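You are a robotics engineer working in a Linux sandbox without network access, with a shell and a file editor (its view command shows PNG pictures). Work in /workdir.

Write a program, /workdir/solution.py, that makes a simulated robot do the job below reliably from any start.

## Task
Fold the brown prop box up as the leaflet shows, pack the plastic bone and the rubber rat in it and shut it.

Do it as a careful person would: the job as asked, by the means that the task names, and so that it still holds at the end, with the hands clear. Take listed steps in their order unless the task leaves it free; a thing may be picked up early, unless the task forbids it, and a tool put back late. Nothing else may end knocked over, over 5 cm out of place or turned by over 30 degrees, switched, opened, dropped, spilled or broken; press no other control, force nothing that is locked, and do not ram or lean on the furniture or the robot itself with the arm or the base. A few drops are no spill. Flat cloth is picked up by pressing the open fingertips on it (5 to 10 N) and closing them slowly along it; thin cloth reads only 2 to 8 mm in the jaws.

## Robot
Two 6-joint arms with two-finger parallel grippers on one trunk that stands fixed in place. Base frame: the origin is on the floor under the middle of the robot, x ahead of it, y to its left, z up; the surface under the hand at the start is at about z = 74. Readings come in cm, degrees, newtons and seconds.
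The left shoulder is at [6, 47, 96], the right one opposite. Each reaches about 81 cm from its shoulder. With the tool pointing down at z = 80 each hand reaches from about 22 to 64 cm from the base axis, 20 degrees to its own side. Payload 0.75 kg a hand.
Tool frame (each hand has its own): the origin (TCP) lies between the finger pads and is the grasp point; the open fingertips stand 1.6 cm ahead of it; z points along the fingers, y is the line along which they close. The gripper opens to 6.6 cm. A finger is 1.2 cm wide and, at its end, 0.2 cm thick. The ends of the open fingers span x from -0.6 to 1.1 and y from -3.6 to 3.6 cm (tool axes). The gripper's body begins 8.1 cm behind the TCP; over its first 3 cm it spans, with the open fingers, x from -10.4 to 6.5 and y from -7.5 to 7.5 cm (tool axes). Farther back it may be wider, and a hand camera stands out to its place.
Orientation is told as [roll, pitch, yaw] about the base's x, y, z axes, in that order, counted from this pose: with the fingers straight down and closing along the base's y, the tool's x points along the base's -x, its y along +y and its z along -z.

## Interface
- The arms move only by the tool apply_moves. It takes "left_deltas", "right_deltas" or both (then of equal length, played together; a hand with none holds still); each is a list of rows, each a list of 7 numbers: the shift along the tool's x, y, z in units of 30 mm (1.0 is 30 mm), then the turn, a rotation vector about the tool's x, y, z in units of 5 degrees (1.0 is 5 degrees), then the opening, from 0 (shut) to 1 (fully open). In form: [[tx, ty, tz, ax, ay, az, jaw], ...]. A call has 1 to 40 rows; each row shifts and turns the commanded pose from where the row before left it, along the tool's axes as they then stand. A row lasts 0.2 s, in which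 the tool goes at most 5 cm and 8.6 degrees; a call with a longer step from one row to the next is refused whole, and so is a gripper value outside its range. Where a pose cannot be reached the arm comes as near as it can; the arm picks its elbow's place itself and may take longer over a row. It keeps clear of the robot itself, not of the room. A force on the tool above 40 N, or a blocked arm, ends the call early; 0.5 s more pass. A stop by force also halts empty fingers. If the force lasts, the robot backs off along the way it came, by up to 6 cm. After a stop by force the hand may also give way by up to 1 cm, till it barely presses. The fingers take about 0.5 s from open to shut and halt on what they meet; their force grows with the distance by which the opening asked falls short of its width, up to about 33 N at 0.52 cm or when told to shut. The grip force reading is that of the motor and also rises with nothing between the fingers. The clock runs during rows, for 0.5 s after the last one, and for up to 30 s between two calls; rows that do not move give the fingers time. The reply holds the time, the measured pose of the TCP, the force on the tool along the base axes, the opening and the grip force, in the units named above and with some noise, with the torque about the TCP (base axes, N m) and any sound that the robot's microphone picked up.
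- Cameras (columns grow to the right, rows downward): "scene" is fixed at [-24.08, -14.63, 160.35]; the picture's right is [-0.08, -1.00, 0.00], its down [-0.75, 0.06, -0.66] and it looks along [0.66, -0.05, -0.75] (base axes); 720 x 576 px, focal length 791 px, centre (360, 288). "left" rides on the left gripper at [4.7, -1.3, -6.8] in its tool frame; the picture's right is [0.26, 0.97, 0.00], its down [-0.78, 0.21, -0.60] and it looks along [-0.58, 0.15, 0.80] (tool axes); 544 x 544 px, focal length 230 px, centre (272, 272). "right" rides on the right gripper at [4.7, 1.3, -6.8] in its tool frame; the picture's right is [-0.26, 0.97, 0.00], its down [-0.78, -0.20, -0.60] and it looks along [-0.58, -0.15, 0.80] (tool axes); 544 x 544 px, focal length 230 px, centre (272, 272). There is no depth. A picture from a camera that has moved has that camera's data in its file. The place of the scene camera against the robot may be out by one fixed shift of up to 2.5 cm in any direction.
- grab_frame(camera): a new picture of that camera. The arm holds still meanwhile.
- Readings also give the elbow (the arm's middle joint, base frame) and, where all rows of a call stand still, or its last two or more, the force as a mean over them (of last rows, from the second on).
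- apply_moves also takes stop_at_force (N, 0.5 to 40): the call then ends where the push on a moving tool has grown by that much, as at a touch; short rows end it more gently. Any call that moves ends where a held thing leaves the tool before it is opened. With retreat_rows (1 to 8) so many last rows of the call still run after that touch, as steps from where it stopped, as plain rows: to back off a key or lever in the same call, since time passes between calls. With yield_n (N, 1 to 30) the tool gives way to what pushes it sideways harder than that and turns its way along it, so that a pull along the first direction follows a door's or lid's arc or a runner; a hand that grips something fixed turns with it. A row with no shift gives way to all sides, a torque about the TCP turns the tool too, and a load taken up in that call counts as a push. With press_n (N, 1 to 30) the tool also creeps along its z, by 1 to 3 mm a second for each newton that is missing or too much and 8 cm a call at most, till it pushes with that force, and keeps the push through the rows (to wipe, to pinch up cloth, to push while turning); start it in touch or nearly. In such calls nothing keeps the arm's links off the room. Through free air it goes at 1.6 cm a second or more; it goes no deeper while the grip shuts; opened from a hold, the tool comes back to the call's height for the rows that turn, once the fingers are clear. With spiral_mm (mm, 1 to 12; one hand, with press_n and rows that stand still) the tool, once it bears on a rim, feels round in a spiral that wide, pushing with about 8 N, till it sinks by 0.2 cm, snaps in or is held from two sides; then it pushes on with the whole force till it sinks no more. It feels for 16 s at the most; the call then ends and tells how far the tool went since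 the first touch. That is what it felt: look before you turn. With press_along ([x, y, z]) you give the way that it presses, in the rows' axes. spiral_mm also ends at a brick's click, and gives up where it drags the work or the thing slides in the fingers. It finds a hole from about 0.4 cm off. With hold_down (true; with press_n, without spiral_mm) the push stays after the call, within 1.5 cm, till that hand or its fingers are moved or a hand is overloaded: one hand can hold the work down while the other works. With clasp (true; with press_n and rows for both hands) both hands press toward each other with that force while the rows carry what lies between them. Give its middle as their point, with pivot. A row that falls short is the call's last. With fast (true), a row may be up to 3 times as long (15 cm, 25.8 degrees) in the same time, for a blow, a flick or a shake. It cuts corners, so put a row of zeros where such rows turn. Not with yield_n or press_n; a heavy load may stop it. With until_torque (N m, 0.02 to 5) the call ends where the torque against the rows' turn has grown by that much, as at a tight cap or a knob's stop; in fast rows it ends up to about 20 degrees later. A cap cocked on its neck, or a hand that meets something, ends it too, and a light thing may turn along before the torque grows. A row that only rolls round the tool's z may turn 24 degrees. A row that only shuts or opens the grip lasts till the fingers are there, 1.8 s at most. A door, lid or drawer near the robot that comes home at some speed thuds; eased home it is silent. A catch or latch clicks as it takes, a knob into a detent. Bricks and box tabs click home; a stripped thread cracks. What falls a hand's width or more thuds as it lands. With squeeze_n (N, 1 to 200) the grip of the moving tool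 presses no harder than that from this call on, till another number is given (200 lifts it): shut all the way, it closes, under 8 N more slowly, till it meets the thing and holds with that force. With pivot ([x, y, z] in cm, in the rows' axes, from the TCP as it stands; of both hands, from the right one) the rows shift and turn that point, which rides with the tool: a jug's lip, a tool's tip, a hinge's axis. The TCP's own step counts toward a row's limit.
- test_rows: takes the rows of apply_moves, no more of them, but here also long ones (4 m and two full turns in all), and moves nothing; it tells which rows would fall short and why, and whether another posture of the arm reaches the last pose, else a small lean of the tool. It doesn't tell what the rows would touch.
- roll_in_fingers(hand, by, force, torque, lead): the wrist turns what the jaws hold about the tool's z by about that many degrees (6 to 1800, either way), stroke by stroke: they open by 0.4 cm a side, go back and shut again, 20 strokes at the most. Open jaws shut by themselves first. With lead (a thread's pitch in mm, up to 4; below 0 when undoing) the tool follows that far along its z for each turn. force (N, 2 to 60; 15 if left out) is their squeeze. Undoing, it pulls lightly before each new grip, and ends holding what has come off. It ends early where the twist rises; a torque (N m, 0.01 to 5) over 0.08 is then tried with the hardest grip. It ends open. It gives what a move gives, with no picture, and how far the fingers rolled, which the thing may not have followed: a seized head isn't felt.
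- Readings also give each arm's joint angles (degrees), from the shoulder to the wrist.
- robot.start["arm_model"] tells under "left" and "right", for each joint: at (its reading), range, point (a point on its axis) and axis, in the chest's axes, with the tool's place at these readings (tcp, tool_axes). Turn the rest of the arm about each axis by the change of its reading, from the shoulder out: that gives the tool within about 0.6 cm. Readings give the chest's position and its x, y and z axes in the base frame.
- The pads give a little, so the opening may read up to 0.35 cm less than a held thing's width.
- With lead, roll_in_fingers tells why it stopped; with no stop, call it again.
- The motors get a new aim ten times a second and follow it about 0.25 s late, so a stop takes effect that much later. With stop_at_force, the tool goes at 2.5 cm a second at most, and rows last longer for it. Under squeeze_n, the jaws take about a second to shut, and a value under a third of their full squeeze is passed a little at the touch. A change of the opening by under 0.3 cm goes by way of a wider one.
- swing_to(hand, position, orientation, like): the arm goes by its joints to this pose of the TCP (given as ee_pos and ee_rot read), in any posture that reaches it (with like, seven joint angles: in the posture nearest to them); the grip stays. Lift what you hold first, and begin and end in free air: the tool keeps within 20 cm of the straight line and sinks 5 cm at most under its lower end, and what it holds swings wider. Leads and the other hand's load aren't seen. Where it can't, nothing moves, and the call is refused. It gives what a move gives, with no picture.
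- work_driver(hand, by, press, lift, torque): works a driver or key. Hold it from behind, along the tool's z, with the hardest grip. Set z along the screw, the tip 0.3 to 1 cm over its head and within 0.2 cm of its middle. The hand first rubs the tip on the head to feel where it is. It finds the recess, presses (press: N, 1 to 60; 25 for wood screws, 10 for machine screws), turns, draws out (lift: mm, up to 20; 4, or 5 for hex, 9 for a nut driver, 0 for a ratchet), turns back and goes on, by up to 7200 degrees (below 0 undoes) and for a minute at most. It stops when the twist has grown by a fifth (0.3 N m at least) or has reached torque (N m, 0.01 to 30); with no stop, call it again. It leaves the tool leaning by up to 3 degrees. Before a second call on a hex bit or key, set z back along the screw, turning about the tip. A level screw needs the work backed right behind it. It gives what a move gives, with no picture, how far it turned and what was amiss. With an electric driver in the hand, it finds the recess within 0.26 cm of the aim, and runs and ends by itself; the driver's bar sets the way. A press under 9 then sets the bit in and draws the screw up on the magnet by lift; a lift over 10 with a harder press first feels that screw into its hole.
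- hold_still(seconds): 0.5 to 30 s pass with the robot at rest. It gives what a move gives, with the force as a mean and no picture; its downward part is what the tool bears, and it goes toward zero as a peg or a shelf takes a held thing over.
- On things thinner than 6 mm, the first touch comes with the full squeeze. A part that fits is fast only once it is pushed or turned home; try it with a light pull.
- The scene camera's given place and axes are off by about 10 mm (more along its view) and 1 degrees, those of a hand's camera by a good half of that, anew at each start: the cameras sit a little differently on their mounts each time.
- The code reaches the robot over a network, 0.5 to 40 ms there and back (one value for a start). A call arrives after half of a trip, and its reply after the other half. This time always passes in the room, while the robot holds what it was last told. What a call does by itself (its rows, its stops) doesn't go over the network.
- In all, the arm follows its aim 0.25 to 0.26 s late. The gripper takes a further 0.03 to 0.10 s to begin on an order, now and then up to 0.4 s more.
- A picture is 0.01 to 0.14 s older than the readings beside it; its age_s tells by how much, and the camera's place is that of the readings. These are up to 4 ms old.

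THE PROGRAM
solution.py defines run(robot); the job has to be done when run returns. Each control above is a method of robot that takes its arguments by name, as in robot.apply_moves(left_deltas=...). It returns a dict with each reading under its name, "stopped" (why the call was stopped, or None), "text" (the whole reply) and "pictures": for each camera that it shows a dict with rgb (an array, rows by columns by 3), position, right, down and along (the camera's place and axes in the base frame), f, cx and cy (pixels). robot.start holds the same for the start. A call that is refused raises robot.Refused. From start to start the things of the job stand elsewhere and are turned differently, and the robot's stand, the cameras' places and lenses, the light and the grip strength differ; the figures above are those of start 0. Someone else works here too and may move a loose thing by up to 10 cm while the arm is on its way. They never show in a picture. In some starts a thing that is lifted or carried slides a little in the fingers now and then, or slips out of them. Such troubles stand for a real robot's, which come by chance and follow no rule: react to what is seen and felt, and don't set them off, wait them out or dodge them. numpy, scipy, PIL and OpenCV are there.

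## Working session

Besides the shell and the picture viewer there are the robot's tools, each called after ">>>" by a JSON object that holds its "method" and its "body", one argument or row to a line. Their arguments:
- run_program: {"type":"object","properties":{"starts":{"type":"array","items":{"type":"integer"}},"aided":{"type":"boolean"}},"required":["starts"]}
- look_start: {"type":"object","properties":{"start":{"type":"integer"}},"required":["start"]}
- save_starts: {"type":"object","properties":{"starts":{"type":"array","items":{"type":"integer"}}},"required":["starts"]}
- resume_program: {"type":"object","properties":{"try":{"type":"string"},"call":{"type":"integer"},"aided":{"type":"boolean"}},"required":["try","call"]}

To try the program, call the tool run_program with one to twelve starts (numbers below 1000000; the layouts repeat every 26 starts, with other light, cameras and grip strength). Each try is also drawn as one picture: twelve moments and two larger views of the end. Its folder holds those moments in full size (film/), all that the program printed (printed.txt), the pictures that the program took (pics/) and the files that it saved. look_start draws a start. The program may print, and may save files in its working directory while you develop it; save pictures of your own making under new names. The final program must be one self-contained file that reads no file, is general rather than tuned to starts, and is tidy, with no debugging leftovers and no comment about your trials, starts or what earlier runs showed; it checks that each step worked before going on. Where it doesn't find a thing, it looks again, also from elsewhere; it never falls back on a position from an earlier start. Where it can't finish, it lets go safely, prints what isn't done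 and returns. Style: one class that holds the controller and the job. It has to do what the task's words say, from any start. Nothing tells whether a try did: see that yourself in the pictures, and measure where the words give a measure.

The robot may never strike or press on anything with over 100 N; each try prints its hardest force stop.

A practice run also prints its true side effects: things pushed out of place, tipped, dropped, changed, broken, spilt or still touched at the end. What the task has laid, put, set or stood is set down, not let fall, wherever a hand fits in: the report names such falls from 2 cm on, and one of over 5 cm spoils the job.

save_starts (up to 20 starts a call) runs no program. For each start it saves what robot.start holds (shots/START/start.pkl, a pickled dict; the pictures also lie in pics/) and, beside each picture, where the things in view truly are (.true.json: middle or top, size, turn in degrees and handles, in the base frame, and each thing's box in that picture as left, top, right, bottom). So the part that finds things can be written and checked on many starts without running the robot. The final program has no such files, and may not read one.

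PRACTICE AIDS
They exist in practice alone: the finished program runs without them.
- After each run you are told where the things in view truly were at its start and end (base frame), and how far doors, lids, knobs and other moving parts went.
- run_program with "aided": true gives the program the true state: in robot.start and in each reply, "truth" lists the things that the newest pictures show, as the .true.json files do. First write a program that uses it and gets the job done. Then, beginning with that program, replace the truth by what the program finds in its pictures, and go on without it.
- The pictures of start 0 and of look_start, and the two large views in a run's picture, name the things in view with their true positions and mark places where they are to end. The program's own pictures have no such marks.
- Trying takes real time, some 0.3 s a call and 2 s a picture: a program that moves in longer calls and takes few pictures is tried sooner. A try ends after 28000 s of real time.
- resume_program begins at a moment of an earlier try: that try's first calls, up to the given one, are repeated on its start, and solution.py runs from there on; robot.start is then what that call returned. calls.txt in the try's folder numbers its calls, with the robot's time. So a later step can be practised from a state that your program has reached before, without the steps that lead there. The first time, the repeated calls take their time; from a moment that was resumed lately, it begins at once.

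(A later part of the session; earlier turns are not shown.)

View /workdir/v/a117.png

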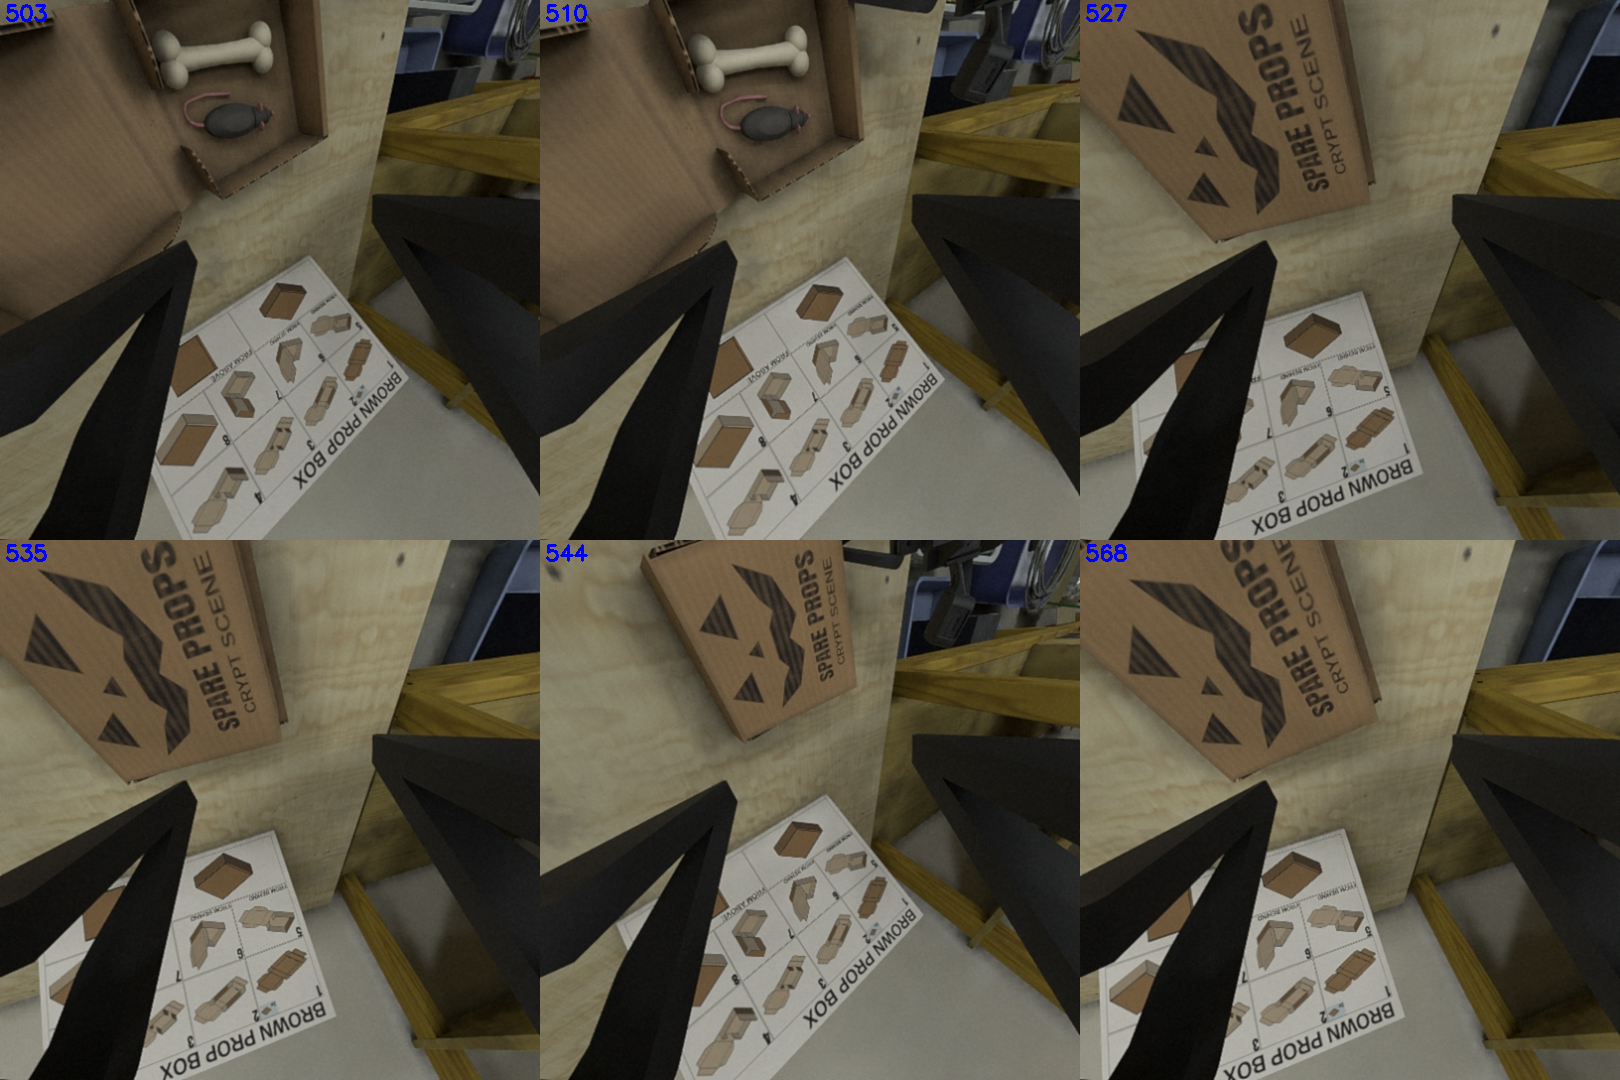

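View /workdir/v/a118.png

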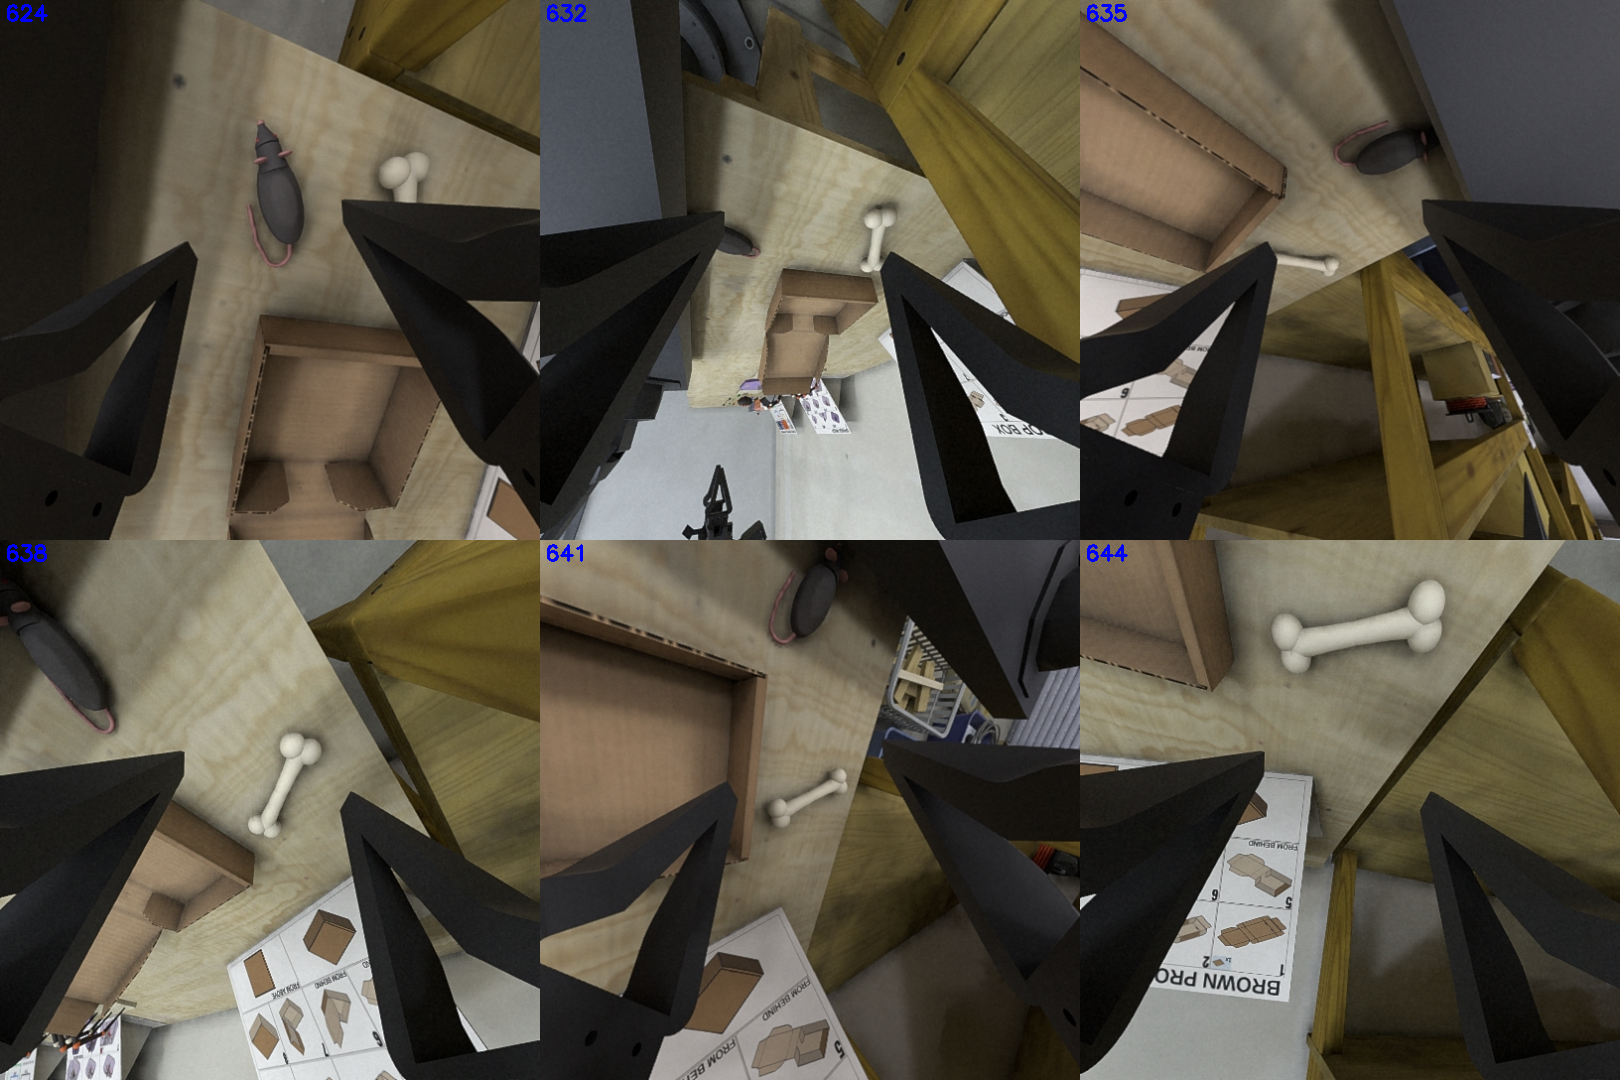

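View /workdir/v/a119.png

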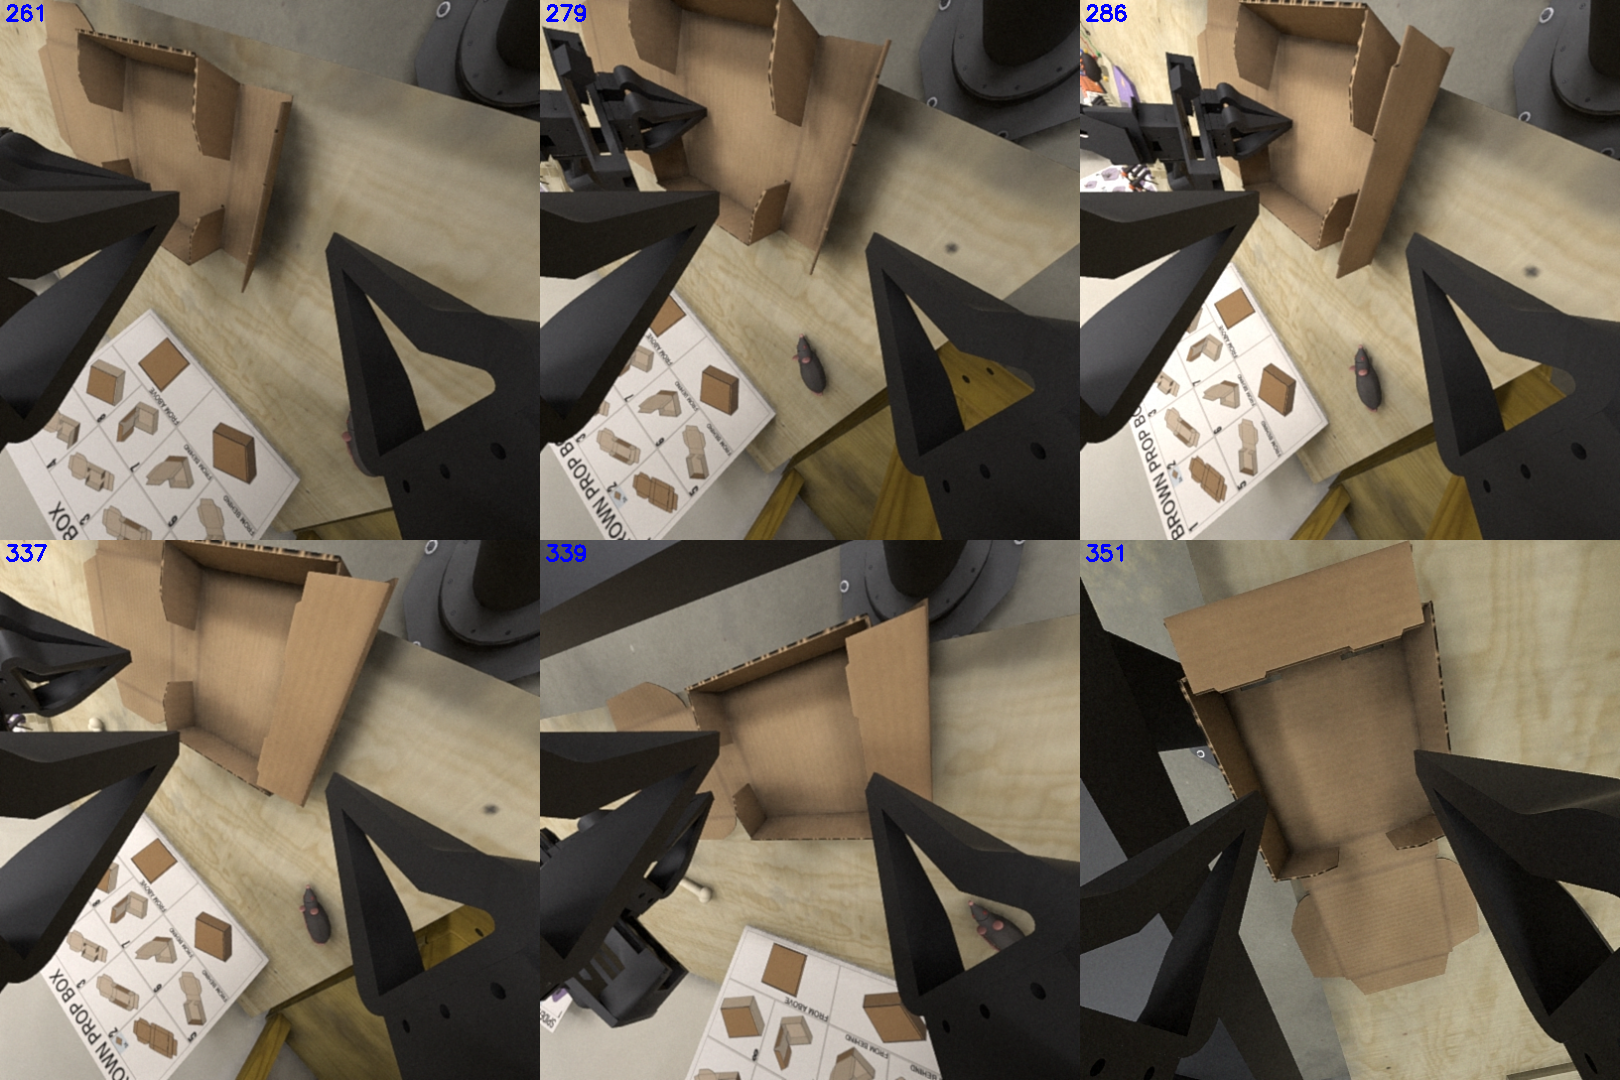

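```bash
cd /workdir; cat fin/e_steps.py | sed -n 1,260p; grep -n "def find_item" -A48 fin/c_room.py
```

```text
# ---------------------------------------------------------------- how each fold is made

@dataclass
class Flap:
    """Folding with one hand: a fingertip holds the card down inside the crease while the other works the panel."""
    hinge: np.ndarray
    out: np.ndarray
    length: float
    along: np.ndarray
    slant: float
    corner: int

    def way(self, inside, z, roll, width, jaw=None, press=0, rows=1, inward=0):
        """The inner fingertip at (inside, z) from the crease, the outer one `width` from it and `roll` higher."""
        closing = self.out * cos(roll) + UP * sin(roll)
        fingers = (self.out * sin(roll) - UP * cos(roll)) * cos(self.slant) + self.along * sin(self.slant)
        tool = aim(fingers, -self.corner * np.sign(cross(closing, fingers) @ self.along) * closing)
        return Way(self.hinge + self.out * inside + UP * z + closing * width / 2, tool,
                   np.clip(width if jaw is None else jaw, 0, OPEN), -press * UP - inward * self.out, rows, (1.1 if self.corner > 0 else -.6, 0, 1.7))

    def toed(self, angle):
        """Turned so that the outer fingertip meets the panel's edge with its low corner first."""
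        return replace(self, out=self.out * cos(angle) - self.along * sin(angle), along=self.along * cos(angle) + self.out * sin(angle))

    def span(self, inside, roll, angle):
        """The opening at which the outer finger meets the panel's free edge."""
        return (self.length * polar(angle) - [inside, HALF_CARD]) @ polar(roll)

    def gap(self, inside, roll, angle):
        """The opening at which the outer finger meets the panel anywhere."""
        face = np.linspace(0, self.length)[:, None] * polar(angle) + HALF_CARD * polar(angle - 90) - [inside, .1]
        height = face @ polar(roll + 90)
        return np.clip((face @ polar(roll) - .06 * height)[height > min(0, height.max() - .01)].max(), .3, OPEN)

    def outlooks(self):
        return [self.way(inside, 9, 0, OPEN) for inside in (-1.5, 2)]

    def side_looks(self):
        """Poses from which even a slight rise of the panel shows."""
        return [self.way(inside, 8, roll, OPEN).shifted(aside * self.along) for inside in (3, 6, 9) for roll in (0, -15) for aside in (0, -5, 5)]


# The two sweeps of an ear: the inner fingertip's distance and bearing from the corner, by how much the
# jaws lead the ear at some of its angles, the slants that serve, and the ear's first and last angle
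EAR_SWEEPS = ((4.8, 170, ((0, 70), (25, 8)), (0, 10, -10, 20), (-14, 74)),
              (4.6, 242, ((33, 60, 100, 145), (22, 32, 25, 5)), (20, 10, 27), (33, 150)))
EAR_CARD = {name: np.vstack([surface_samples(name, .2) + z * UP for z in (-HALF_CARD, HALF_CARD)]) for name in NAMES if 'ear' in name}


@dataclass
class Ear:
    """Turning an ear in: one fingertip holds the base down and the other sweeps round it."""
    name: str
    sweep: tuple
    slant: float
    flip: int
    wall: float = 85

    def way(self, angle, z=.2, press=0, rows=1, wider=0):
        distance, bearing, lead = self.sweep[:3]
        mirror = vec(1 if 'left' in self.name else -1, 1 if 'front' in self.name else -1, 1)
        anchor = mirror * vec(*(distance * polar(bearing) + [8.15, 8.33]), 0)
        card, width = panel_point(self.name, EAR_CARD[self.name], {self.name: angle, PANELS[self.name][0]: self.wall}), 5
        for _ in range(2):
            roll = max(4.5, np.degrees(.25 / max(width, 2)))
            closing, side, up = (about(2, angle + np.interp(angle, *lead)) @ about(1, -roll) @ about(0, -self.slant)).T * mirror
            foot = anchor + .6 * abs(side[2]) * UP
            sideways, outward, height = np.array([side, closing, up]) @ (card - foot - .3 * UP).T
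            width = (outward - .07 * height - 4 * np.max([0 * height, -height, abs(sideways) - .6 - .39 * height], 0)).max()
        width = np.clip(width + wider, 0, OPEN)
        return Way(foot + z * UP + closing * width / 2, aim(-up, self.flip * closing), width, -press * UP, rows)

    def astride(self, angle, z):
        """Above the start of a sweep, moved out so that the outer finger is well clear of the ear."""
        way = self.way(angle, z, wider=OPEN)
        return way.shifted(self.flip * way.R[:, 1] * np.clip(self.way(angle).jaw + 1.3 - OPEN, 0, None))

    def outlooks(self):
        return [self.way(angle, 9.5, wider=OPEN) for angle in (self.sweep[-1][0], 70)]


@dataclass
class Across:
    """Poses for work across the box, given by y and z; the hand rolls about the box's x axis."""
    x: float = 0
    flip: int = -1
    slant: float = 0

    def between(self, point, roll, width=0, jaw=None, push=(0, 0), rows=1):
        """By the point between the fingertips."""
        up = vec(-sin(self.slant), *(cos(self.slant) * polar(90 - roll)))
        return Way(vec(self.x, *point), aim(-up, self.flip * vec(0, *polar(180 - roll))),
                   np.clip(width if jaw is None else jaw, 0, OPEN), vec(0, *push), rows)

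    def front(self, point, roll, width=0, *more, **named):
        """By the fingertip on the front wall's side."""
        return self.between(point + width / 2 * polar(180 - roll), roll, width, *more, **named)

    # The front wall, in three pieces: the wall itself, its narrow top, and the inner wall

    def front_outlooks(self, *_):
        return [self.between((y, z), roll, OPEN) for y, z, roll in ((20.5, 11, 35), (18, 12, 35), (17, 12.5, 45))]

    def under_inner_wall(self, angle, radius=3.9):
        roll, hinge = np.interp(angle, [45, 95], [46, 56]), vec(13.56, HALF_CARD) + HALF_CARD * polar(angle - 90)
        point = hinge + (5.2 * polar(angle) - (5.2 - radius) * polar(90 - roll) if angle < 90 - roll else radius * polar(angle))
        point += max(0, .2 - point[1]) / cos(roll) * polar(90 - roll)
        push = np.interp(angle, [0, 15, 46, 90], [0, 3, 4, 4.5]) * polar(angle + 90) - [0, 2 * (angle < 12)]
        return self.front(point, roll, np.interp(angle, [45, 80], [2.5, 3.5]), push=push, rows=2)

    def round_inner_wall(self, wall, top, width, out=0, lift=0, rows=2):
        roll = max(-5, 85 - top - wall)
        point = vec(8.67, HALF_CARD) + 5.1 * polar(wall) + (2.8 + out) * polar(90 - roll)
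        return self.between(point, roll, width, push=lift * polar(wall + 90), rows=rows)

    def under_front_wall(self, wall, off=0):
        point = vec(8.67, HALF_CARD) + (.3 + off) * polar(wall - 90) + 4 * polar(wall)
        return self.front(np.maximum(point, .4), 50, push=3 * (off == 0) * polar(wall + 90), rows=2)

    def rolling_in(self, stage, off=0):
        """One finger behind the front wall, the other turning the inner wall down into the tray."""
        wall, top, inner, depth, roll, *push = (np.interp(stage, range(len(ROLLING)), column) for column in ROLLING.T)
        total, width = wall + top + inner, 4.3
        point = panel_point('inner wall', (0, 14.24 + depth, -HALF_CARD), {'front wall': wall, 'wall top': top, 'inner wall': inner})[1:]
        point += (off + np.interp(total, [100, 150, 200], [.2, .15, 0])) * polar(total - 90)
        if stage >= 3:
            foot = vec(8.67, HALF_CARD) + HALF_CARD * polar(wall - 90) - point
            to_face = np.linalg.solve(np.array([polar(-roll), polar(wall)]).T, foot)[0]
            width = max(to_face, (foot + 4.9 * polar(wall)) @ (polar(-roll) - .07 * polar(90 - roll)), .9)
        return self.between(point + width / 2 * polar(-roll), roll, width, push=push)

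    def on_wall_top(self, z, out=0, press=0, rows=1):
        """The fingertips as a notch on the front wall's outer edge; the jaws are set to give way by the press."""
        return self.between(vec(8.82 + out, z) - .55 * polar(48), 48, 1.1, 1.1 - press / 55, (0, -press), rows)

    # The back wall, the lid and its flap

    def round_lid_flap(self, rise, flap, width, out=0, lift=0, rows=2):
        """Round the flap; with `lift` the hand also pulls the lid taut, so that only the back wall's crease bends."""
        flap -= .15 * rise
        point = lid_point(.9 * rise, .1 * rise, 16.29) + (1.5 + out) * polar(180 - rise - flap)
        return self.between(point, rise + flap - 90, width, push=lift * (polar(90 - rise) + 5 * polar(180 - rise)), rows=rows)

    def flap_outlooks(self, rise, flap):
        return [self.round_lid_flap(rise, flap, OPEN, out) for out in (10, 8)]

    def lid_outlooks(self):
        return [self.between((y, z), roll, OPEN) for y, z, roll in ((-14, 22, -30), (-20, 24, -35), (-28, 25, -40))]

    def behind_lid(self, wall, lid, along, roll, width=0, push=1.5, off=.2, rows=2):
        point = lid_point(wall, lid, along) + off * polar(270 - wall - lid) + (width / 2 + .1) * polar(-roll)
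        return self.between(point, roll, width, push=push * polar(90 - wall - lid), rows=rows)

    def tucking(self, slope, y, push, below=2.3):
        """The front finger at y, `below` the flap's crease; the rear one on the lid, which stands at this slope."""
        point = vec(y, 5.05 + 16.29 * sin(slope) - below)
        roll = min(np.arange(-50, 30, .25), key=lambda r: abs((point + 6.69 * polar(180 - r) + [8.9, -5.05]) @ polar(90 + slope) - .2))
        return self.front(point, roll, OPEN, push=push, rows=3)

    def closing(self, wall, lid, flap):
        """The poses that swing the lid over, hook its flap in and lead it down, in groups."""
        along = 11 + 2.2 * cos(flap) / sin(flap)
        rising = zip(np.linspace(wall, 87, 5), np.linspace(lid, min(lid + 11, 40), 5), np.linspace(13, 14.4, 5))
        return [[self.behind_lid(*place, -65, push=1.5 * (i > 0)) for i, place in enumerate(rising)],
                [self.behind_lid(88, np.clip(lid + 20, 35, 44), 13, -58)],
                [self.behind_lid(88, 47, along, -56), self.behind_lid(88, 47, along, -56, OPEN, rows=6)],
                [self.behind_lid(87, 55, along, -18, OPEN)],
                [self.tucking(32, 5.4, (-1, -1)), self.tucking(25, 6.3, (-1.5, -1))],
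                [self.tucking(19, 6.9, (-2, -1)), self.tucking(15, 7.1, (-2, -1))],
                [self.tucking(12, 7.3, (-2, -2)), self.tucking(9, 7.6, (-1, -2), 2)]]

    def on_lid(self, z, press=0, rows=4):
        return self.between((5.6, z), -14, OPEN, push=(0, -press), rows=rows)

    def over_lid(self):
        return self.between((5, 20), -14, OPEN)


# the panel's angle, the hand's roll and its press
WALL_BENDING = ((85, 5, 14), (100, 25, 14), (120, 36, 16), (140, 36, 18), (153, 32, 20))
WING_BENDING = ((85, 8, 12), (100, 26, 13), (125, 36, 14), (150, 35, 15), (168, 22, 16))
# The hand's roll, the jaws' bite, and the push downward and towards the crease, as a panel's edge is pinched
PINCHING = ((0, .3, 21, 0), (.4, .6, 21, .5), (.8, .9, 21, 1), (1.2, 1.2, 22, 1.5),
            (1.8, 1.5, 23, 1.5), (2.6, 1.7, 24, 2), (3.6, 1.8, 25, 2.5), (5, 1.8, 26, 3))
# Tried in turn where a flat panel's edge is not caught: first and later squeeze, the hand's first roll, its toe-in, and less slant
PINCHES = ((12, 12, -1, 2, 0), (10, 13, -1.5, 1, 4), (9, 14, -1, 2, 0), (15, 15, -1, 2, 8), (9, 14, -2.4, 4, 0), (12, 12, 0, 2, 5), (9, 13, -2, 0, 8))
# The inner wall's angle and the finger's distance from the crease: close in and sliding outward, it bends the top crease alone
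TOP_BENDING = ((46, 1.5), (60, 1.7), (75, 2.1), (90, 2.6), (105, 3.1), (118, 3.5))
# Back wall, lid and flap (angle, spread) with the lid shut, ajar, upright and fallen back
LID_POSTURES = (((88, 2), (92, 5), (86, 3)), ((80, 8), (70, 12), (70, 35)), ((45, 14), (55, 14), (60, 35)), ((25, 10), (20, 12), (60, 35)))
# front wall, wall top, inner wall; the finger's place on the inner wall; the hand's roll; its push along y and z
ROLLING = np.array([(42, 52, 1, 2.6, 48, 0, 0), (52, 62, 3, 2.6, 50, -1, -1), (62, 70, 5, 2.6, 52, -2, -1.5),
                    (74, 72, 5, 2.6, 54, -4, -1), (81, 77, 5, 2.7, 48, -4, -2.5), (83, 88, 7, 2.8, 38, -3, -4),
                    (85, 93, 14, 3.1, 28, -3, -5), (89, 96, 30, 3.3, 19, -3, -6), (90, 97, 46, 4, 12, -3, -5)])


def lid_point(wall, lid, along):
    return vec(-8.65, HALF_CARD) + 4.9 * polar(180 - wall) + along * polar(180 - wall - lid)


# ---------------------------------------------------------------- the steps, and what room each needs

class Role:
    """The ways in which one hand can do its part of a step; each option is (means, key poses, merit)."""

    def __init__(self, hand, options, reach=57):
        self.hand, self.reach = hand, reach
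        self.means, groups, self.merits = zip(*options)
        self.ways = [way for group in groups for way in group]
        self.starts = np.cumsum([0] + [len(group) for group in groups[:-1]])
        self.tcps, self.tools = np.array([w.tcp for w in self.ways]), np.array([w.R for w in self.ways])


class Step:
    """The hands' roles, the folds made before, and the points of the blank that need the table under them."""

    def __init__(self, roles, folds, support=()):
        self.roles, self.support = roles, np.array([(x, y) for x in (-6.5, 6.5) for y in (-7, 7)] + list(support))
        card = box_points(fold_vector(folds))[:, :2]
        self.outline = np.array([panel_point(name, (*corner, 0), folds) for name in NAMES for corner in PANELS[name][3]])
        low = [centre[:2] + radius * polar(a) for role in roles for way in role.ways
               for centre, radius in zip(*hand_balls(way.tcp, way.R, way.jaw)) if centre[2] - radius < 3.2 for a in range(0, 360, 60)]
        self.footprint, self.zone = cKDTree(card), cKDTree(np.vstack([card] + low))


def clearance(way, obstacles):
    """How far a hand, but for its fingertips, stays from the points in a tree."""
    centres, radii = hand_balls(way.tcp, way.R, way.jaw)
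    return (obstacles.query(centres)[0] - radii).min()


def raised_card(folds):
    points = box_points(folds)
    return np.vstack([points[points[:, 2] > 1], 99 * UP])


def flap_role(hinge, out, length, slants, rolls=(-4, 12, 28, 42)):
    flaps = [Flap(vec(*hinge, 0), vec(*out, 0), length, side * vec(out[1], out[0], 0), slant, corner)
             for side in (1, -1) for slant in slants for corner in (1, -1)]
    return Role('right', [(f, [f.way(-1, .3, roll, 6) for roll in rolls] + [f.way(-4, .3, 0, 6), f.way(-2, 9, 0, 6)],
                           .15 * f.corner - .02 * f.slant) for f in flaps], 54)


def ear_role(name, sweep):
    ears = [Ear(name, sweep, slant, flip) for slant in sweep[3] for flip in (1, -1)]
    return Role('right', [(e, e.outlooks()[:1] + [e.way(a) for a in np.linspace(*sweep[-1], 4)], -.2 * sweep[3].index(e.slant))
                          for e in ears])


def holder_role(hand, point, tilts, azimuths, others, folds):
    """Shut fingertips that hold the blank down at a point, clear of the card and of the other hand's poses."""
    card, options = cKDTree(raised_card(fold_vector(folds))), []
    for tilt, azimuth, yaw in product(tilts, azimuths, range(0, 360, 30)):
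        tool = aim(lean(azimuth, tilt), vec(*polar(yaw), 0))
        way = Way(vec(*point), tool, 0, tip=(.25 - .6 * np.clip(8 * tool[2, 0], -1, 1), 0, 1.68))
        room = min(gap_between([way], others) - 1.5, clearance(way, card) - .5)
        if room > 0:
            options.append((way, [way, way.raised(10)], .3 * min(room, 2) - .01 * tilt))
18:def find_item(view, name, middle, half):
19-    """The best match for a loose thing within `half` of `middle`: its likeness (to 1) and (x, y, yaw)."""
20-    step, size = .3, 28
21-    dark = cv2.morphologyEx((view.light < -.75).astype(np.uint8), cv2.MORPH_OPEN, np.ones((3, 3)))
22-    parts = cv2.connectedComponents(dark)[1]
23-    own = np.isin(parts, np.r_[parts[[0, -1]].ravel(), parts[:, [0, -1]].ravel()]) & (parts > 0)
24-    feature = np.maximum(view.light, -.15) - 2 * view.warmth if name == BONE else np.minimum(-view.light, 1.1) - 2 * view.warmth
25-    feature, reach = np.maximum(feature, -.15), (int(half / step) + size) * step
26-    feature, shown, ground = (table_grid(view, x.astype(np.float32), middle, reach, step, 1.3) for x in (feature, ~own, is_table(view)))
27-    cells = np.moveaxis(np.mgrid[-size:size + 1, -size:size + 1], 0, -1) * step
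28-    discs, best = np.array(ITEM_SHAPES[name]), (0, None)
29-    for yaw in range(0, 180, 6):
30-        outside = (np.linalg.norm(cells[:, :, None] - discs[:, :2] @ about(2, yaw)[:2, :2].T, axis=-1) - discs[:, 2]).min(-1)
31-        window, shape = outside < 2, np.clip(.5 - outside / .5, 0, 1)
32-        shape = window * (shape - shape[window].mean())
33-
34-        def average(image, kernel):
35-            return cv2.matchTemplate(image, (kernel / abs(kernel).sum()).astype(np.float32), cv2.TM_CCORR)
36-
37-        variance = np.maximum(average(feature ** 2, window) - average(feature, window) ** 2, 0) + (.06 if name == BONE else .2) ** 2
38-        score = average(feature, shape) * abs(shape[window]).mean() / shape[window].std() / np.sqrt(variance)
39-        score *= (average(shown, outside < .3) > .97) * np.minimum(1, .5 + average(ground, window & (outside > 1)))
40-        at = np.unravel_index(score.argmax(), score.shape)
41-        if score[at] > best[0]:
42-            best = score[at], vec(*(middle + (vec(*at) + size) * step - reach), yaw)
43-    return best
44-
45-
46-def item_points(pose):
47-    """Points along a loose thing's middle line; it reaches about 2.3 cm from them."""
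48-    return pose[:2] + np.arange(-4, 4.1, 2)[:, None] * polar(pose[2])
49-
50-
51-def depth_in(mask):
52-    """Distance to a mask's edge, negative outside it."""
53-    inside, outside = (cv2.distanceTransform(m.astype(np.uint8), cv2.DIST_L2, 5) for m in (mask, ~mask))
54-    return inside - outside + .5 - mask
55-
56-
57-def floor_plan(image, points):
58-    cells = np.clip(np.rint(points[..., :2] - PLAN_MIDDLE + PLAN_HALF).astype(int), 0, 2 * PLAN_HALF)
59-    return image[cells[..., 0], cells[..., 1]]
60-
61-
62-def map_room(views, covered):
63-    """Two floor plans: how far inside the free table top a place is, and how far from whatever stands on or beside it."""
64-    def votes(test):
65-        return sum(table_grid(v, test(v).astype(np.float32), PLAN_MIDDLE, PLAN_HALF, 1) for v in views)
66-
```

```bash
cd /workdir; awk '/== 9 /{f=1} f' runs/082_start119/log.txt | sed -n '68,330p' | grep -v "stopped in row" | cut -c1-130 | awk 'NR%1==0' | sed 's/ r(.*) j/ j/' | head -150
```

```text
#354   look l ok 151:0.72 156:0.74 (32,-12,7) ls=86~1 rs=87~1 lfe=90~4 rfe=90~4 lbe=80~1 rbe=79~1 fw=88~2 wt=82~5 iw=96~5
#356     r (0.0,-5.0,1.3) e(0.0,0.0,0.1) j0.0 w0.0 F(2,0,4) 
#357     r (-0.1,-5.1,0.1) e(-0.1,-0.1,-0.1) j0.0 w0.0 F(4,1,30) 
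#359   look l BAD 98:0.69 96:0.66 (32,-12,7) ls=86~1 rs=87~1 lfe=90~4 rfe=90~4 lbe=80~2 rbe=79~2 fw=88~2 wt=82~6 iw=96~5
#361   look l BAD 96:0.65 75:0.67 (32,-12,7) ls=86~1 rs=87~1 lfe=90~4 rfe=90~4 lbe=80~2 rbe=79~2 fw=88~2 wt=82~6 iw=96~5
#363   look l BAD 32:0.41 39:0.54 (32,-12,7) ls=86~1 rs=87~1 lfe=90~4 rfe=90~4 lbe=80~2 rbe=79~2 fw=88~2 wt=82~6 iw=96~5
#365   look l ok 128:0.81 125:0.65 (32,-12,7) ls=86~1 rs=87~1 lfe=90~4 rfe=90~4 lbe=80~2 rbe=79~2 fw=88~2 wt=82~6 iw=96~5
#367   look l BAD 97:0.68 99:0.68 (32,-12,7) ls=86~1 rs=87~1 lfe=90~4 rfe=90~4 lbe=80~2 rbe=79~2 fw=88~2 wt=82~6 iw=96~5
#368     l (-0.3,7.8,5.3) e(-0.3,-0.4,1.2) j2.8 w2.9 F(-9,24,12) 
#374     l (-0.1,7.1,5.4) e(-0.1,-1.2,4.5) j2.6 w3.2 F(0,-5,1) 
#379     l (0.0,6.8,5.1) e(0.0,-1.5,4.2) j0.0 w0.1 F(3,-15,35) 
#385     l (0.0,6.5,4.9) e(0.0,-1.9,4.2) j0.0 w0.0 F(1,-7,2) 
#386     l (0.0,6.4,4.7) e(0.0,-2.0,3.8) j0.0 w0.1 F(-2,-6,23) 
#387     l (0.0,6.6,3.2) e(0.0,-1.7,2.5) j0.0 w0.0 F(2,-17,23) 
#392     l (-0.1,6.7,3.0) e(-0.1,-1.6,2.3) j0.0 w0.0 F(-2,3,29) 
#393     l (-0.2,6.9,2.9) e(-0.2,-1.5,2.2) j0.0 w0.0 F(-4,-1,15) 
#399     l (-0.2,6.7,2.8) e(-0.2,-1.7,2.1) j0.0 w0.0 F(4,-14,1) 
#405     l (-0.5,6.4,4.0) e(-0.5,-1.9,-3.6) j2.6 w2.1 F(1,-3,0) 
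#406     r (0.1,-5.2,10.3) e(0.1,-0.1,0.1) j0.0 w0.0 F(-2,0,-9) 
#408   look l BAD 84:0.44 134:0.73 (32,-12,7) ls=90~3 rs=90~3 lfe=90~4 rfe=90~4 lbe=80~2 rbe=79~2 fw=89~12 wt=82~6 iw=97~12
#410   look l BAD 75:0.40 112:0.63 (32,-12,7) ls=90~3 rs=90~3 lfe=90~4 rfe=90~4 lbe=80~2 rbe=79~2 fw=89~12 wt=82~6 iw=97~12
#412   look l BAD 57:0.37 102:0.68 (32,-12,7) ls=90~3 rs=90~3 lfe=90~4 rfe=90~4 lbe=80~2 rbe=79~2 fw=89~12 wt=82~6 iw=97~12
#414   look l ok 41:0.28 84:0.95 (31,-9,7) ls=87~3 rs=89~3 lfe=90~22 rfe=90~22 lbe=82~4 rbe=80~4 fw=57~3 wt=82~23 iw=97~25
#416   look l ok 155:0.89 (32,-9,6) lfe=90~22 rfe=95~16 wt=77~21 iw=94~24
#416  drag (32,-9,6) -> (32,-12,6)
#419   look r ok 162:0.93 (32,-9,6) lfe=90~22 rfe=94~15 wt=75~18 iw=93~13
#420     r (8.4,-1.9,9.0) e(0.2,0.1,0.1) j4.0 w4.0 F(-14,-11,2) 
#421     r (8.3,-2.0,3.0) e(0.1,0.0,0.1) j4.0 w4.0 F(3,3,5) 
#422     r (8.4,-1.8,3.4) e(0.2,0.2,0.3) j0.0 w0.2 F(13,13,-6) 
#423     r (8.4,-5.3,3.2) e(0.1,0.0,0.1) j0.0 w0.2 F(14,12,-6) 
#424     r (8.2,-2.3,10.1) e(0.0,-0.3,0.2) j4.0 w4.0 F(0,0,-8) 
#426   look r ok 189:0.94 (32,-12,6) lfe=90~22 rfe=96~2 wt=74~18 iw=93~13
#429   look l ok 103:0.81 104:0.84 (32,-12,6) ls=87~1 rs=87~1 lfe=90~22 rfe=97~2 lbe=79~1 rbe=79~1 fw=56~1 wt=72~17 iw=94~13
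#431     r (-0.2,-5.1,1.0) e(-0.2,-0.1,-0.2) j0.0 w0.0 F(4,2,5) 
#432     r (-0.1,-5.0,0.1) e(-0.1,0.0,-0.1) j0.0 w0.0 F(-10,-3,25) 
#434   look l ok 61:0.70 62:0.71 (32,-12,6) ls=88~1 rs=88~1 lfe=90~22 rfe=97~2 lbe=79~2 rbe=79~2 fw=56~1 wt=72~16 iw=94~12
#435     l (0.0,15.0,5.4) e(0.0,-0.3,0.1) j4.3 w4.3 F(-5,10,6) 
#436     l (-0.1,11.6,5.5) e(-0.1,-0.3,0.0) j4.3 w4.3 F(-6,10,8) 
#437     l (-0.2,9.9,5.3) e(-0.2,-0.3,0.0) j4.3 w4.3 F(-6,11,7) 
#438     l (-0.4,8.3,5.3) e(-0.4,-0.2,0.2) j4.1 w4.2 F(-3,12,7) 
#439     l (-0.3,7.8,4.4) e(-0.3,0.0,-0.2) j4.4 w4.5 F(-5,14,6) 
#440     l (-0.4,7.5,3.9) e(-0.4,0.0,-0.2) j4.2 w4.6 F(-4,10,6) 
#441     l (-0.5,7.2,3.3) e(-0.5,0.0,-0.3) j4.2 w4.3 F(-4,10,6) 
#442     l (-0.4,7.1,2.4) e(-0.4,0.0,-0.2) j3.8 w3.8 F(-6,14,5) 
#443     l (-0.3,7.1,1.4) e(-0.3,0.0,-0.1) j3.4 w3.5 F(-7,19,5) 
#444     l (-0.2,7.1,0.4) e(-0.2,-0.1,0.2) j3.3 w3.4 F(-3,6,11) 
#445     l (-0.4,7.5,0.3) e(-0.4,-0.2,0.1) j2.4 w2.6 F(3,-14,-4) 
#446     l (-0.3,7.6,0.3) e(-0.3,-0.4,0.2) j1.6 w2.3 F(5,-24,-12) 
#447     l (-0.3,7.7,0.3) e(-0.3,-0.6,0.2) j0.8 w2.3 F(5,-26,-16) 
#450     l (-0.3,7.8,0.3) e(-0.3,-0.6,0.2) j0.0 w2.3 F(9,-34,-1) 
#453     l (-0.4,8.1,0.6) e(-0.4,-0.2,-0.3) j2.6 w2.8 F(1,-10,-18) 
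#454     l (-0.3,8.1,0.9) e(-0.3,-0.2,-0.1) j2.6 w2.8 F(-8,19,-3) 
#455     l (-0.4,8.0,0.8) e(-0.4,-0.4,-0.1) j0.0 w2.4 F(5,-19,0) 
#456     l (-0.4,8.0,0.4) e(-0.4,-0.3,-0.3) j0.0 w2.4 F(2,-10,13) 
#462     l (-0.3,8.0,0.4) e(-0.3,-0.3,-0.5) j0.0 w2.2 F(2,-4,0) 
#463     l (-0.3,8.1,0.4) e(-0.3,-0.3,-0.3) j0.0 w2.2 F(9,-37,-1) 
#464     l (-0.4,8.1,0.4) e(-0.4,-0.3,-0.3) j0.0 w2.2 F(-1,-4,2) 
#465     l (-0.4,8.1,0.5) e(-0.4,-0.2,-0.2) j0.0 w2.2 F(5,-25,-4) 
#466     l (-0.4,8.2,0.4) e(-0.4,-0.2,-0.3) j0.0 w2.2 F(4,-17,5) 
#472     l (-0.6,8.5,0.5) e(-0.6,0.2,-7.1) j2.6 w2.7 F(-5,12,-2) 
#473     r (0.2,-5.2,10.2) e(0.2,-0.2,0.0) j0.0 w0.0 F(-1,2,-10) 
#475   look l BAD 106:0.67 107:0.67 (32,-12,6) ls=90~3 rs=90~3 lfe=90~4 rfe=90~4 lbe=79~2 rbe=79~2 fw=89~12 wt=82~6 iw=97~12
#477   look l ok 127:0.70 127:0.70 (31,-11,4) ls=89~1 rs=88~1 lfe=90~4 rfe=90~4 lbe=79~2 rbe=79~2 fw=89~12 wt=82~6 iw=97~12
#479   look l ok 150:0.75 153:0.77 (31,-11,4) ls=89~1 rs=88~1 lfe=90~4 rfe=90~4 lbe=79~2 rbe=79~2 fw=87~3 wt=82~6 iw=97~12
#479  drag (31,-11,4) -> (38,-12,6)
#482   look r ok 150:0.97 (31,-11,4) lfe=90~4 wt=82~5 iw=97~5
#483     r (8.2,-1.8,8.9) e(-0.1,0.2,-0.1) j4.0 w4.2 F(4,2,5) 
#484     r (8.2,-1.9,3.1) e(0.0,0.1,0.2) j4.0 w4.0 F(3,4,4) 
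#485     r (8.5,-2.0,3.5) e(0.3,0.0,0.4) j0.0 w0.2 F(0,1,-6) 
#486     r (14.7,-2.8,3.0) e(0.0,0.0,-0.1) j0.0 w0.2 F(-18,-12,2) 
#487     r (8.3,-2.0,10.0) e(0.1,0.0,0.0) j4.0 w4.0 F(-1,0,-8) 
#489   look r ok 152:0.88 (38,-12,7) lfe=90~4 rfe=90~4 wt=82~6 iw=97~5
#490     r (-0.1,7.8,6.1) e(-0.1,-0.2,-0.2) j0.0 w0.0 F(4,3,5) 
#491     r (0.0,8.0,5.6) e(0.0,0.0,0.3) j0.0 w0.0 F(-3,-1,16) 
#492     r (0.0,7.8,5.2) e(0.0,-0.2,-0.1) j0.0 w0.0 F(5,4,22) 
#493     r (0.0,7.7,5.2) e(0.0,-0.2,-0.1) j0.0 w0.0 F(7,8,31) 
#494     r (0.1,7.7,13.4) e(0.1,-0.2,0.1) j0.0 w0.0 F(0,-1,-8) 
#496   look r ok 171:0.81 195:0.87 (38,-12,6) ls=87~1 rs=87~1 lfe=90~4 rfe=90~4 lbe=79~1 rbe=79~1 fw=87~2 wt=83~6 iw=98~5
#496 == SETBACK locking the front wall the tabs of the front wall do not lock 
#499   look r ok 96:0.61 123:0.80 (38,-12,6) ls=87~1 rs=87~1 lfe=91~4 rfe=94~5 lbe=78~1 rbe=77~1 fw=62~4 wt=80~11 iw=94~8
#499 == 9 locking the front wall t=1173 real=1675
#499  drag (38,-12,6) -> (32,-12,6)
#501   look r ok 186:0.94 (38,-12,6) rfe=95~2 fw=56~2 wt=78~8 iw=90~6
#502     r (8.3,-2.1,8.9) e(0.0,-0.1,0.0) j4.0 w4.2 F(1,1,5) 
#503     r (8.4,-2.0,3.2) e(0.1,0.0,0.3) j4.0 w4.0 F(3,2,4) 
#504     r (8.1,-2.0,3.3) e(-0.2,0.0,0.2) j0.0 w0.2 F(10,6,-6) 
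#505     r (2.4,-1.3,3.3) e(0.2,0.2,0.2) j0.0 w0.2 F(15,8,-8) 
#506     r (8.3,-1.8,9.9) e(0.0,0.2,-0.1) j4.0 w4.0 F(-2,0,-9) 
#508   look r ok 183:0.92 (32,-12,8) wt=77~7 iw=91~5
#511   look l ok 168:0.89 (32,-12,8) wt=77~7 iw=91~5
#513     r (-0.2,-4.9,1.4) e(-0.2,0.1,0.2) j0.0 w0.0 F(2,2,5) 
#514     r (0.0,-5.0,0.1) e(0.0,0.0,-0.1) j0.0 w0.0 F(-7,-4,26) 
#516   look l BAD 53:0.64 59:0.71 (32,-12,8) ls=87~1 rs=87~1 lfe=91~4 rfe=95~2 lbe=78~2 rbe=78~2 fw=55~1 wt=77~7 iw=91~5
#518   look l ok 81:0.98 (32,-12,8) lfe=91~4 wt=77~7 iw=91~5
#520   look l BAD 55:0.64 64:0.73 (32,-12,8) ls=87~1 rs=87~1 lfe=91~4 rfe=95~2 lbe=78~2 rbe=78~2 fw=55~1 wt=77~7 iw=91~5
#521     l (0.1,15.0,5.3) e(0.1,-0.3,0.1) j4.3 w4.3 F(-3,9,6) 
#522     l (-0.1,11.7,5.7) e(-0.1,-0.2,0.2) j4.3 w4.3 F(-4,11,8) 
#523     l (-0.1,9.8,5.3) e(-0.1,-0.3,0.0) j4.3 w4.3 F(-5,11,8) 
#524     l (-0.2,8.3,5.2) e(-0.2,-0.3,0.1) j4.1 w4.2 F(-4,13,8) 
#525     l (-0.1,7.8,4.3) e(-0.1,0.0,-0.4) j4.4 w4.5 F(-3,13,6) 
#526     l (-0.3,7.4,3.9) e(-0.3,-0.1,-0.2) j4.2 w4.3 F(-4,11,6) 
#527     l (-0.4,7.2,3.4) e(-0.4,0.0,-0.2) j4.2 w4.2 F(-2,6,5) 
#528     l (-0.2,7.2,2.3) e(-0.2,0.1,-0.3) j3.8 w3.8 F(-5,17,5) 
#529     l (-0.2,7.1,1.3) e(-0.2,0.0,-0.2) j3.4 w3.4 F(-6,19,4) 
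#530     l (-0.1,7.2,0.4) e(-0.1,-0.1,0.2) j3.3 w3.4 F(-2,5,11) 
#531     l (-0.2,7.5,0.3) e(-0.2,-0.2,0.1) j2.4 w2.6 F(4,-16,-5) 
#532     l (-0.2,7.6,0.3) e(-0.2,-0.4,0.1) j1.6 w2.3 F(7,-32,-4) 
#533     l (-0.2,7.8,0.3) e(-0.2,-0.5,0.2) j0.8 w2.2 F(5,-33,-7) 
#534     l (-0.2,7.9,0.4) e(-0.2,-0.5,0.2) j0.0 w2.2 F(7,-33,-8) 
#537     l (-0.2,8.1,0.8) e(-0.2,-0.2,-0.2) j2.6 w2.8 F(0,-4,-15) 
#538     l (-0.2,8.1,0.8) e(-0.2,-0.2,-0.1) j2.6 w2.8 F(-7,20,-3) 
#539     l (-0.3,8.1,0.6) e(-0.3,-0.2,-0.3) j0.0 w2.4 F(5,-25,0) 
#542     l (-0.4,8.1,0.5) e(-0.4,-0.2,-0.2) j0.0 w2.4 F(0,-11,-1) 
#543     l (-0.4,8.2,0.6) e(-0.4,-0.1,-0.3) j0.0 w2.2 F(1,-13,-12) 
#544     l (-0.3,8.2,0.4) e(-0.3,-0.1,-0.3) j0.0 w2.2 F(-9,20,11) 
#545     l (-0.3,8.2,0.4) e(-0.3,-0.2,-0.3) j0.0 w2.1 F(-3,1,20) 
#546     l (-0.3,8.2,0.4) e(-0.3,-0.2,-0.3) j0.0 w2.1 F(-3,-1,11) 
#547     l (-0.3,8.2,0.4) e(-0.3,-0.2,-0.3) j0.0 w2.1 F(3,-17,21) 
#553     l (-0.4,8.5,0.7) e(-0.4,0.2,-7.0) j2.6 w2.9 F(-6,14,1) 
#554     r (0.0,-5.2,10.5) e(0.1,-0.2,0.3) j0.0 w0.0 F(0,1,-8) 
#556   look l ok 135:0.72 136:0.72 (32,-11,9) ls=88~1 rs=88~1 lfe=90~4 rfe=90~4 lbe=78~2 rbe=78~2 fw=90~3 wt=82~6 iw=97~12
#559   look r ok 168:0.75 167:0.75 (32,-12,9) ls=88~1 rs=88~1 lfe=90~4 rfe=90~4 lbe=78~1 rbe=78~1 fw=90~2 wt=82~5 iw=96~6
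#560     r (-0.1,8.1,6.1) e(-0.1,0.2,-0.2) j0.0 w2.6 F(2,2,6) 
#561     r (-0.1,7.9,5.5) e(-0.1,-0.1,0.2) j0.0 w0.0 F(0,3,13) 
#562     r (-0.1,7.7,5.1) e(-0.1,-0.3,-0.2) j0.0 w0.0 F(6,9,21) 
#563     r (-0.1,7.6,5.1) e(-0.1,-0.3,-0.2) j0.0 w0.0 F(1,3,26) 
#564     r (0.1,7.7,13.5) e(0.1,-0.2,0.2) j0.0 w0.0 F(0,0,-8) 
#566   look r ok 162:0.75 163:0.75 (33,-12,8) ls=87~1 rs=87~1 lfe=90~4 rfe=90~4 lbe=78~1 rbe=78~1 fw=90~2 wt=82~6 iw=96~7
#569   look l ok 156:0.80 156:0.80 (33,-12,8) ls=87~1 rs=87~1 lfe=90~4 rfe=90~4 lbe=78~1 rbe=78~1 fw=90~2 wt=82~6 iw=96~7
#571     r (0.1,-4.9,1.4) e(0.1,0.1,0.2) j0.0 w0.0 F(3,1,5) 
#572     r (-0.2,-5.1,0.1) e(-0.2,-0.1,-0.1) j0.0 w0.0 F(6,4,31) 
#574   look l ok 104:0.71 76:0.65 (33,-12,8) ls=87~1 rs=87~1 lfe=90~4 rfe=90~4 lbe=78~2 rbe=78~2 fw=90~2 wt=82~6 iw=96~7
#575     l (-0.3,7.9,5.2) e(-0.3,-0.3,1.2) j2.8 w2.9 F(-7,23,15) 
#581     l (-0.2,6.7,5.4) e(-0.2,-1.6,4.5) j2.6 w2.9 F(2,-8,2) 
#586     l (-0.1,6.6,5.1) e(-0.1,-1.7,4.2) j0.0 w0.0 F(0,-9,29) 
#592     l (-0.1,6.4,5.2) e(-0.1,-2.0,4.5) j0.0 w0.0 F(1,-4,1) 
#593     l (-0.1,6.4,5.1) e(-0.1,-1.9,4.2) j0.0 w0.0 F(-4,3,24) 
#599     l (-0.1,6.2,5.2) e(-0.1,-2.2,4.5) j0.0 w0.0 F(1,-6,2) 
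#605     l (-0.1,6.1,5.2) e(-0.1,-2.2,4.5) j0.0 w0.0 F(1,-6,3) 
#611     l (-0.1,6.1,5.2) e(-0.1,-2.2,4.5) j0.0 w0.0 F(1,-2,2) 
#617     l (-0.1,6.1,5.2) e(-0.1,-2.3,4.5) j0.0 w0.0 F(2,-6,2) 
#618     l (0.1,8.9,7.5) e(0.1,0.5,-0.2) j2.6 w2.6 F(8,-26,-4) 
#619     r (0.1,-5.1,10.1) e(0.1,-0.1,-0.1) j0.0 w0.0 F(-2,-1,-9) 
#621   look l BAD 117:0.66 119:0.67 (33,-12,8) ls=90~3 rs=90~3 lfe=90~4 rfe=90~4 lbe=78~2 rbe=78~2 fw=89~12 wt=82~6 iw=97~12
#623   look l ok 130:0.72 84:0.55 (33,-11,8) ls=87~1 rs=87~1 lfe=90~4 rfe=90~4 lbe=78~2 rbe=78~2 fw=89~12 wt=82~6 iw=97~12
#625   look l ok 143:0.76 148:0.77 (33,-11,8) ls=87~1 rs=87~1 lfe=90~4 rfe=90~4 lbe=78~2 rbe=78~2 fw=89~2 wt=82~6 iw=97~12
#628   look r ok 168:0.76 172:0.76 (33,-12,8) ls=87~1 rs=87~1 lfe=90~4 rfe=90~4 lbe=78~1 rbe=78~1 fw=89~2 wt=82~5 iw=97~5
#629     r (0.0,7.7,6.0) e(0.0,-0.3,-0.3) j0.0 w1.2 F(1,0,4) 
#630     r (0.1,7.8,5.4) e(0.1,-0.1,0.1) j0.0 w0.0 F(0,-1,10) 
#631     r (0.0,7.7,5.2) e(0.0,-0.2,-0.1) j0.0 w0.0 F(0,-2,18) 
```

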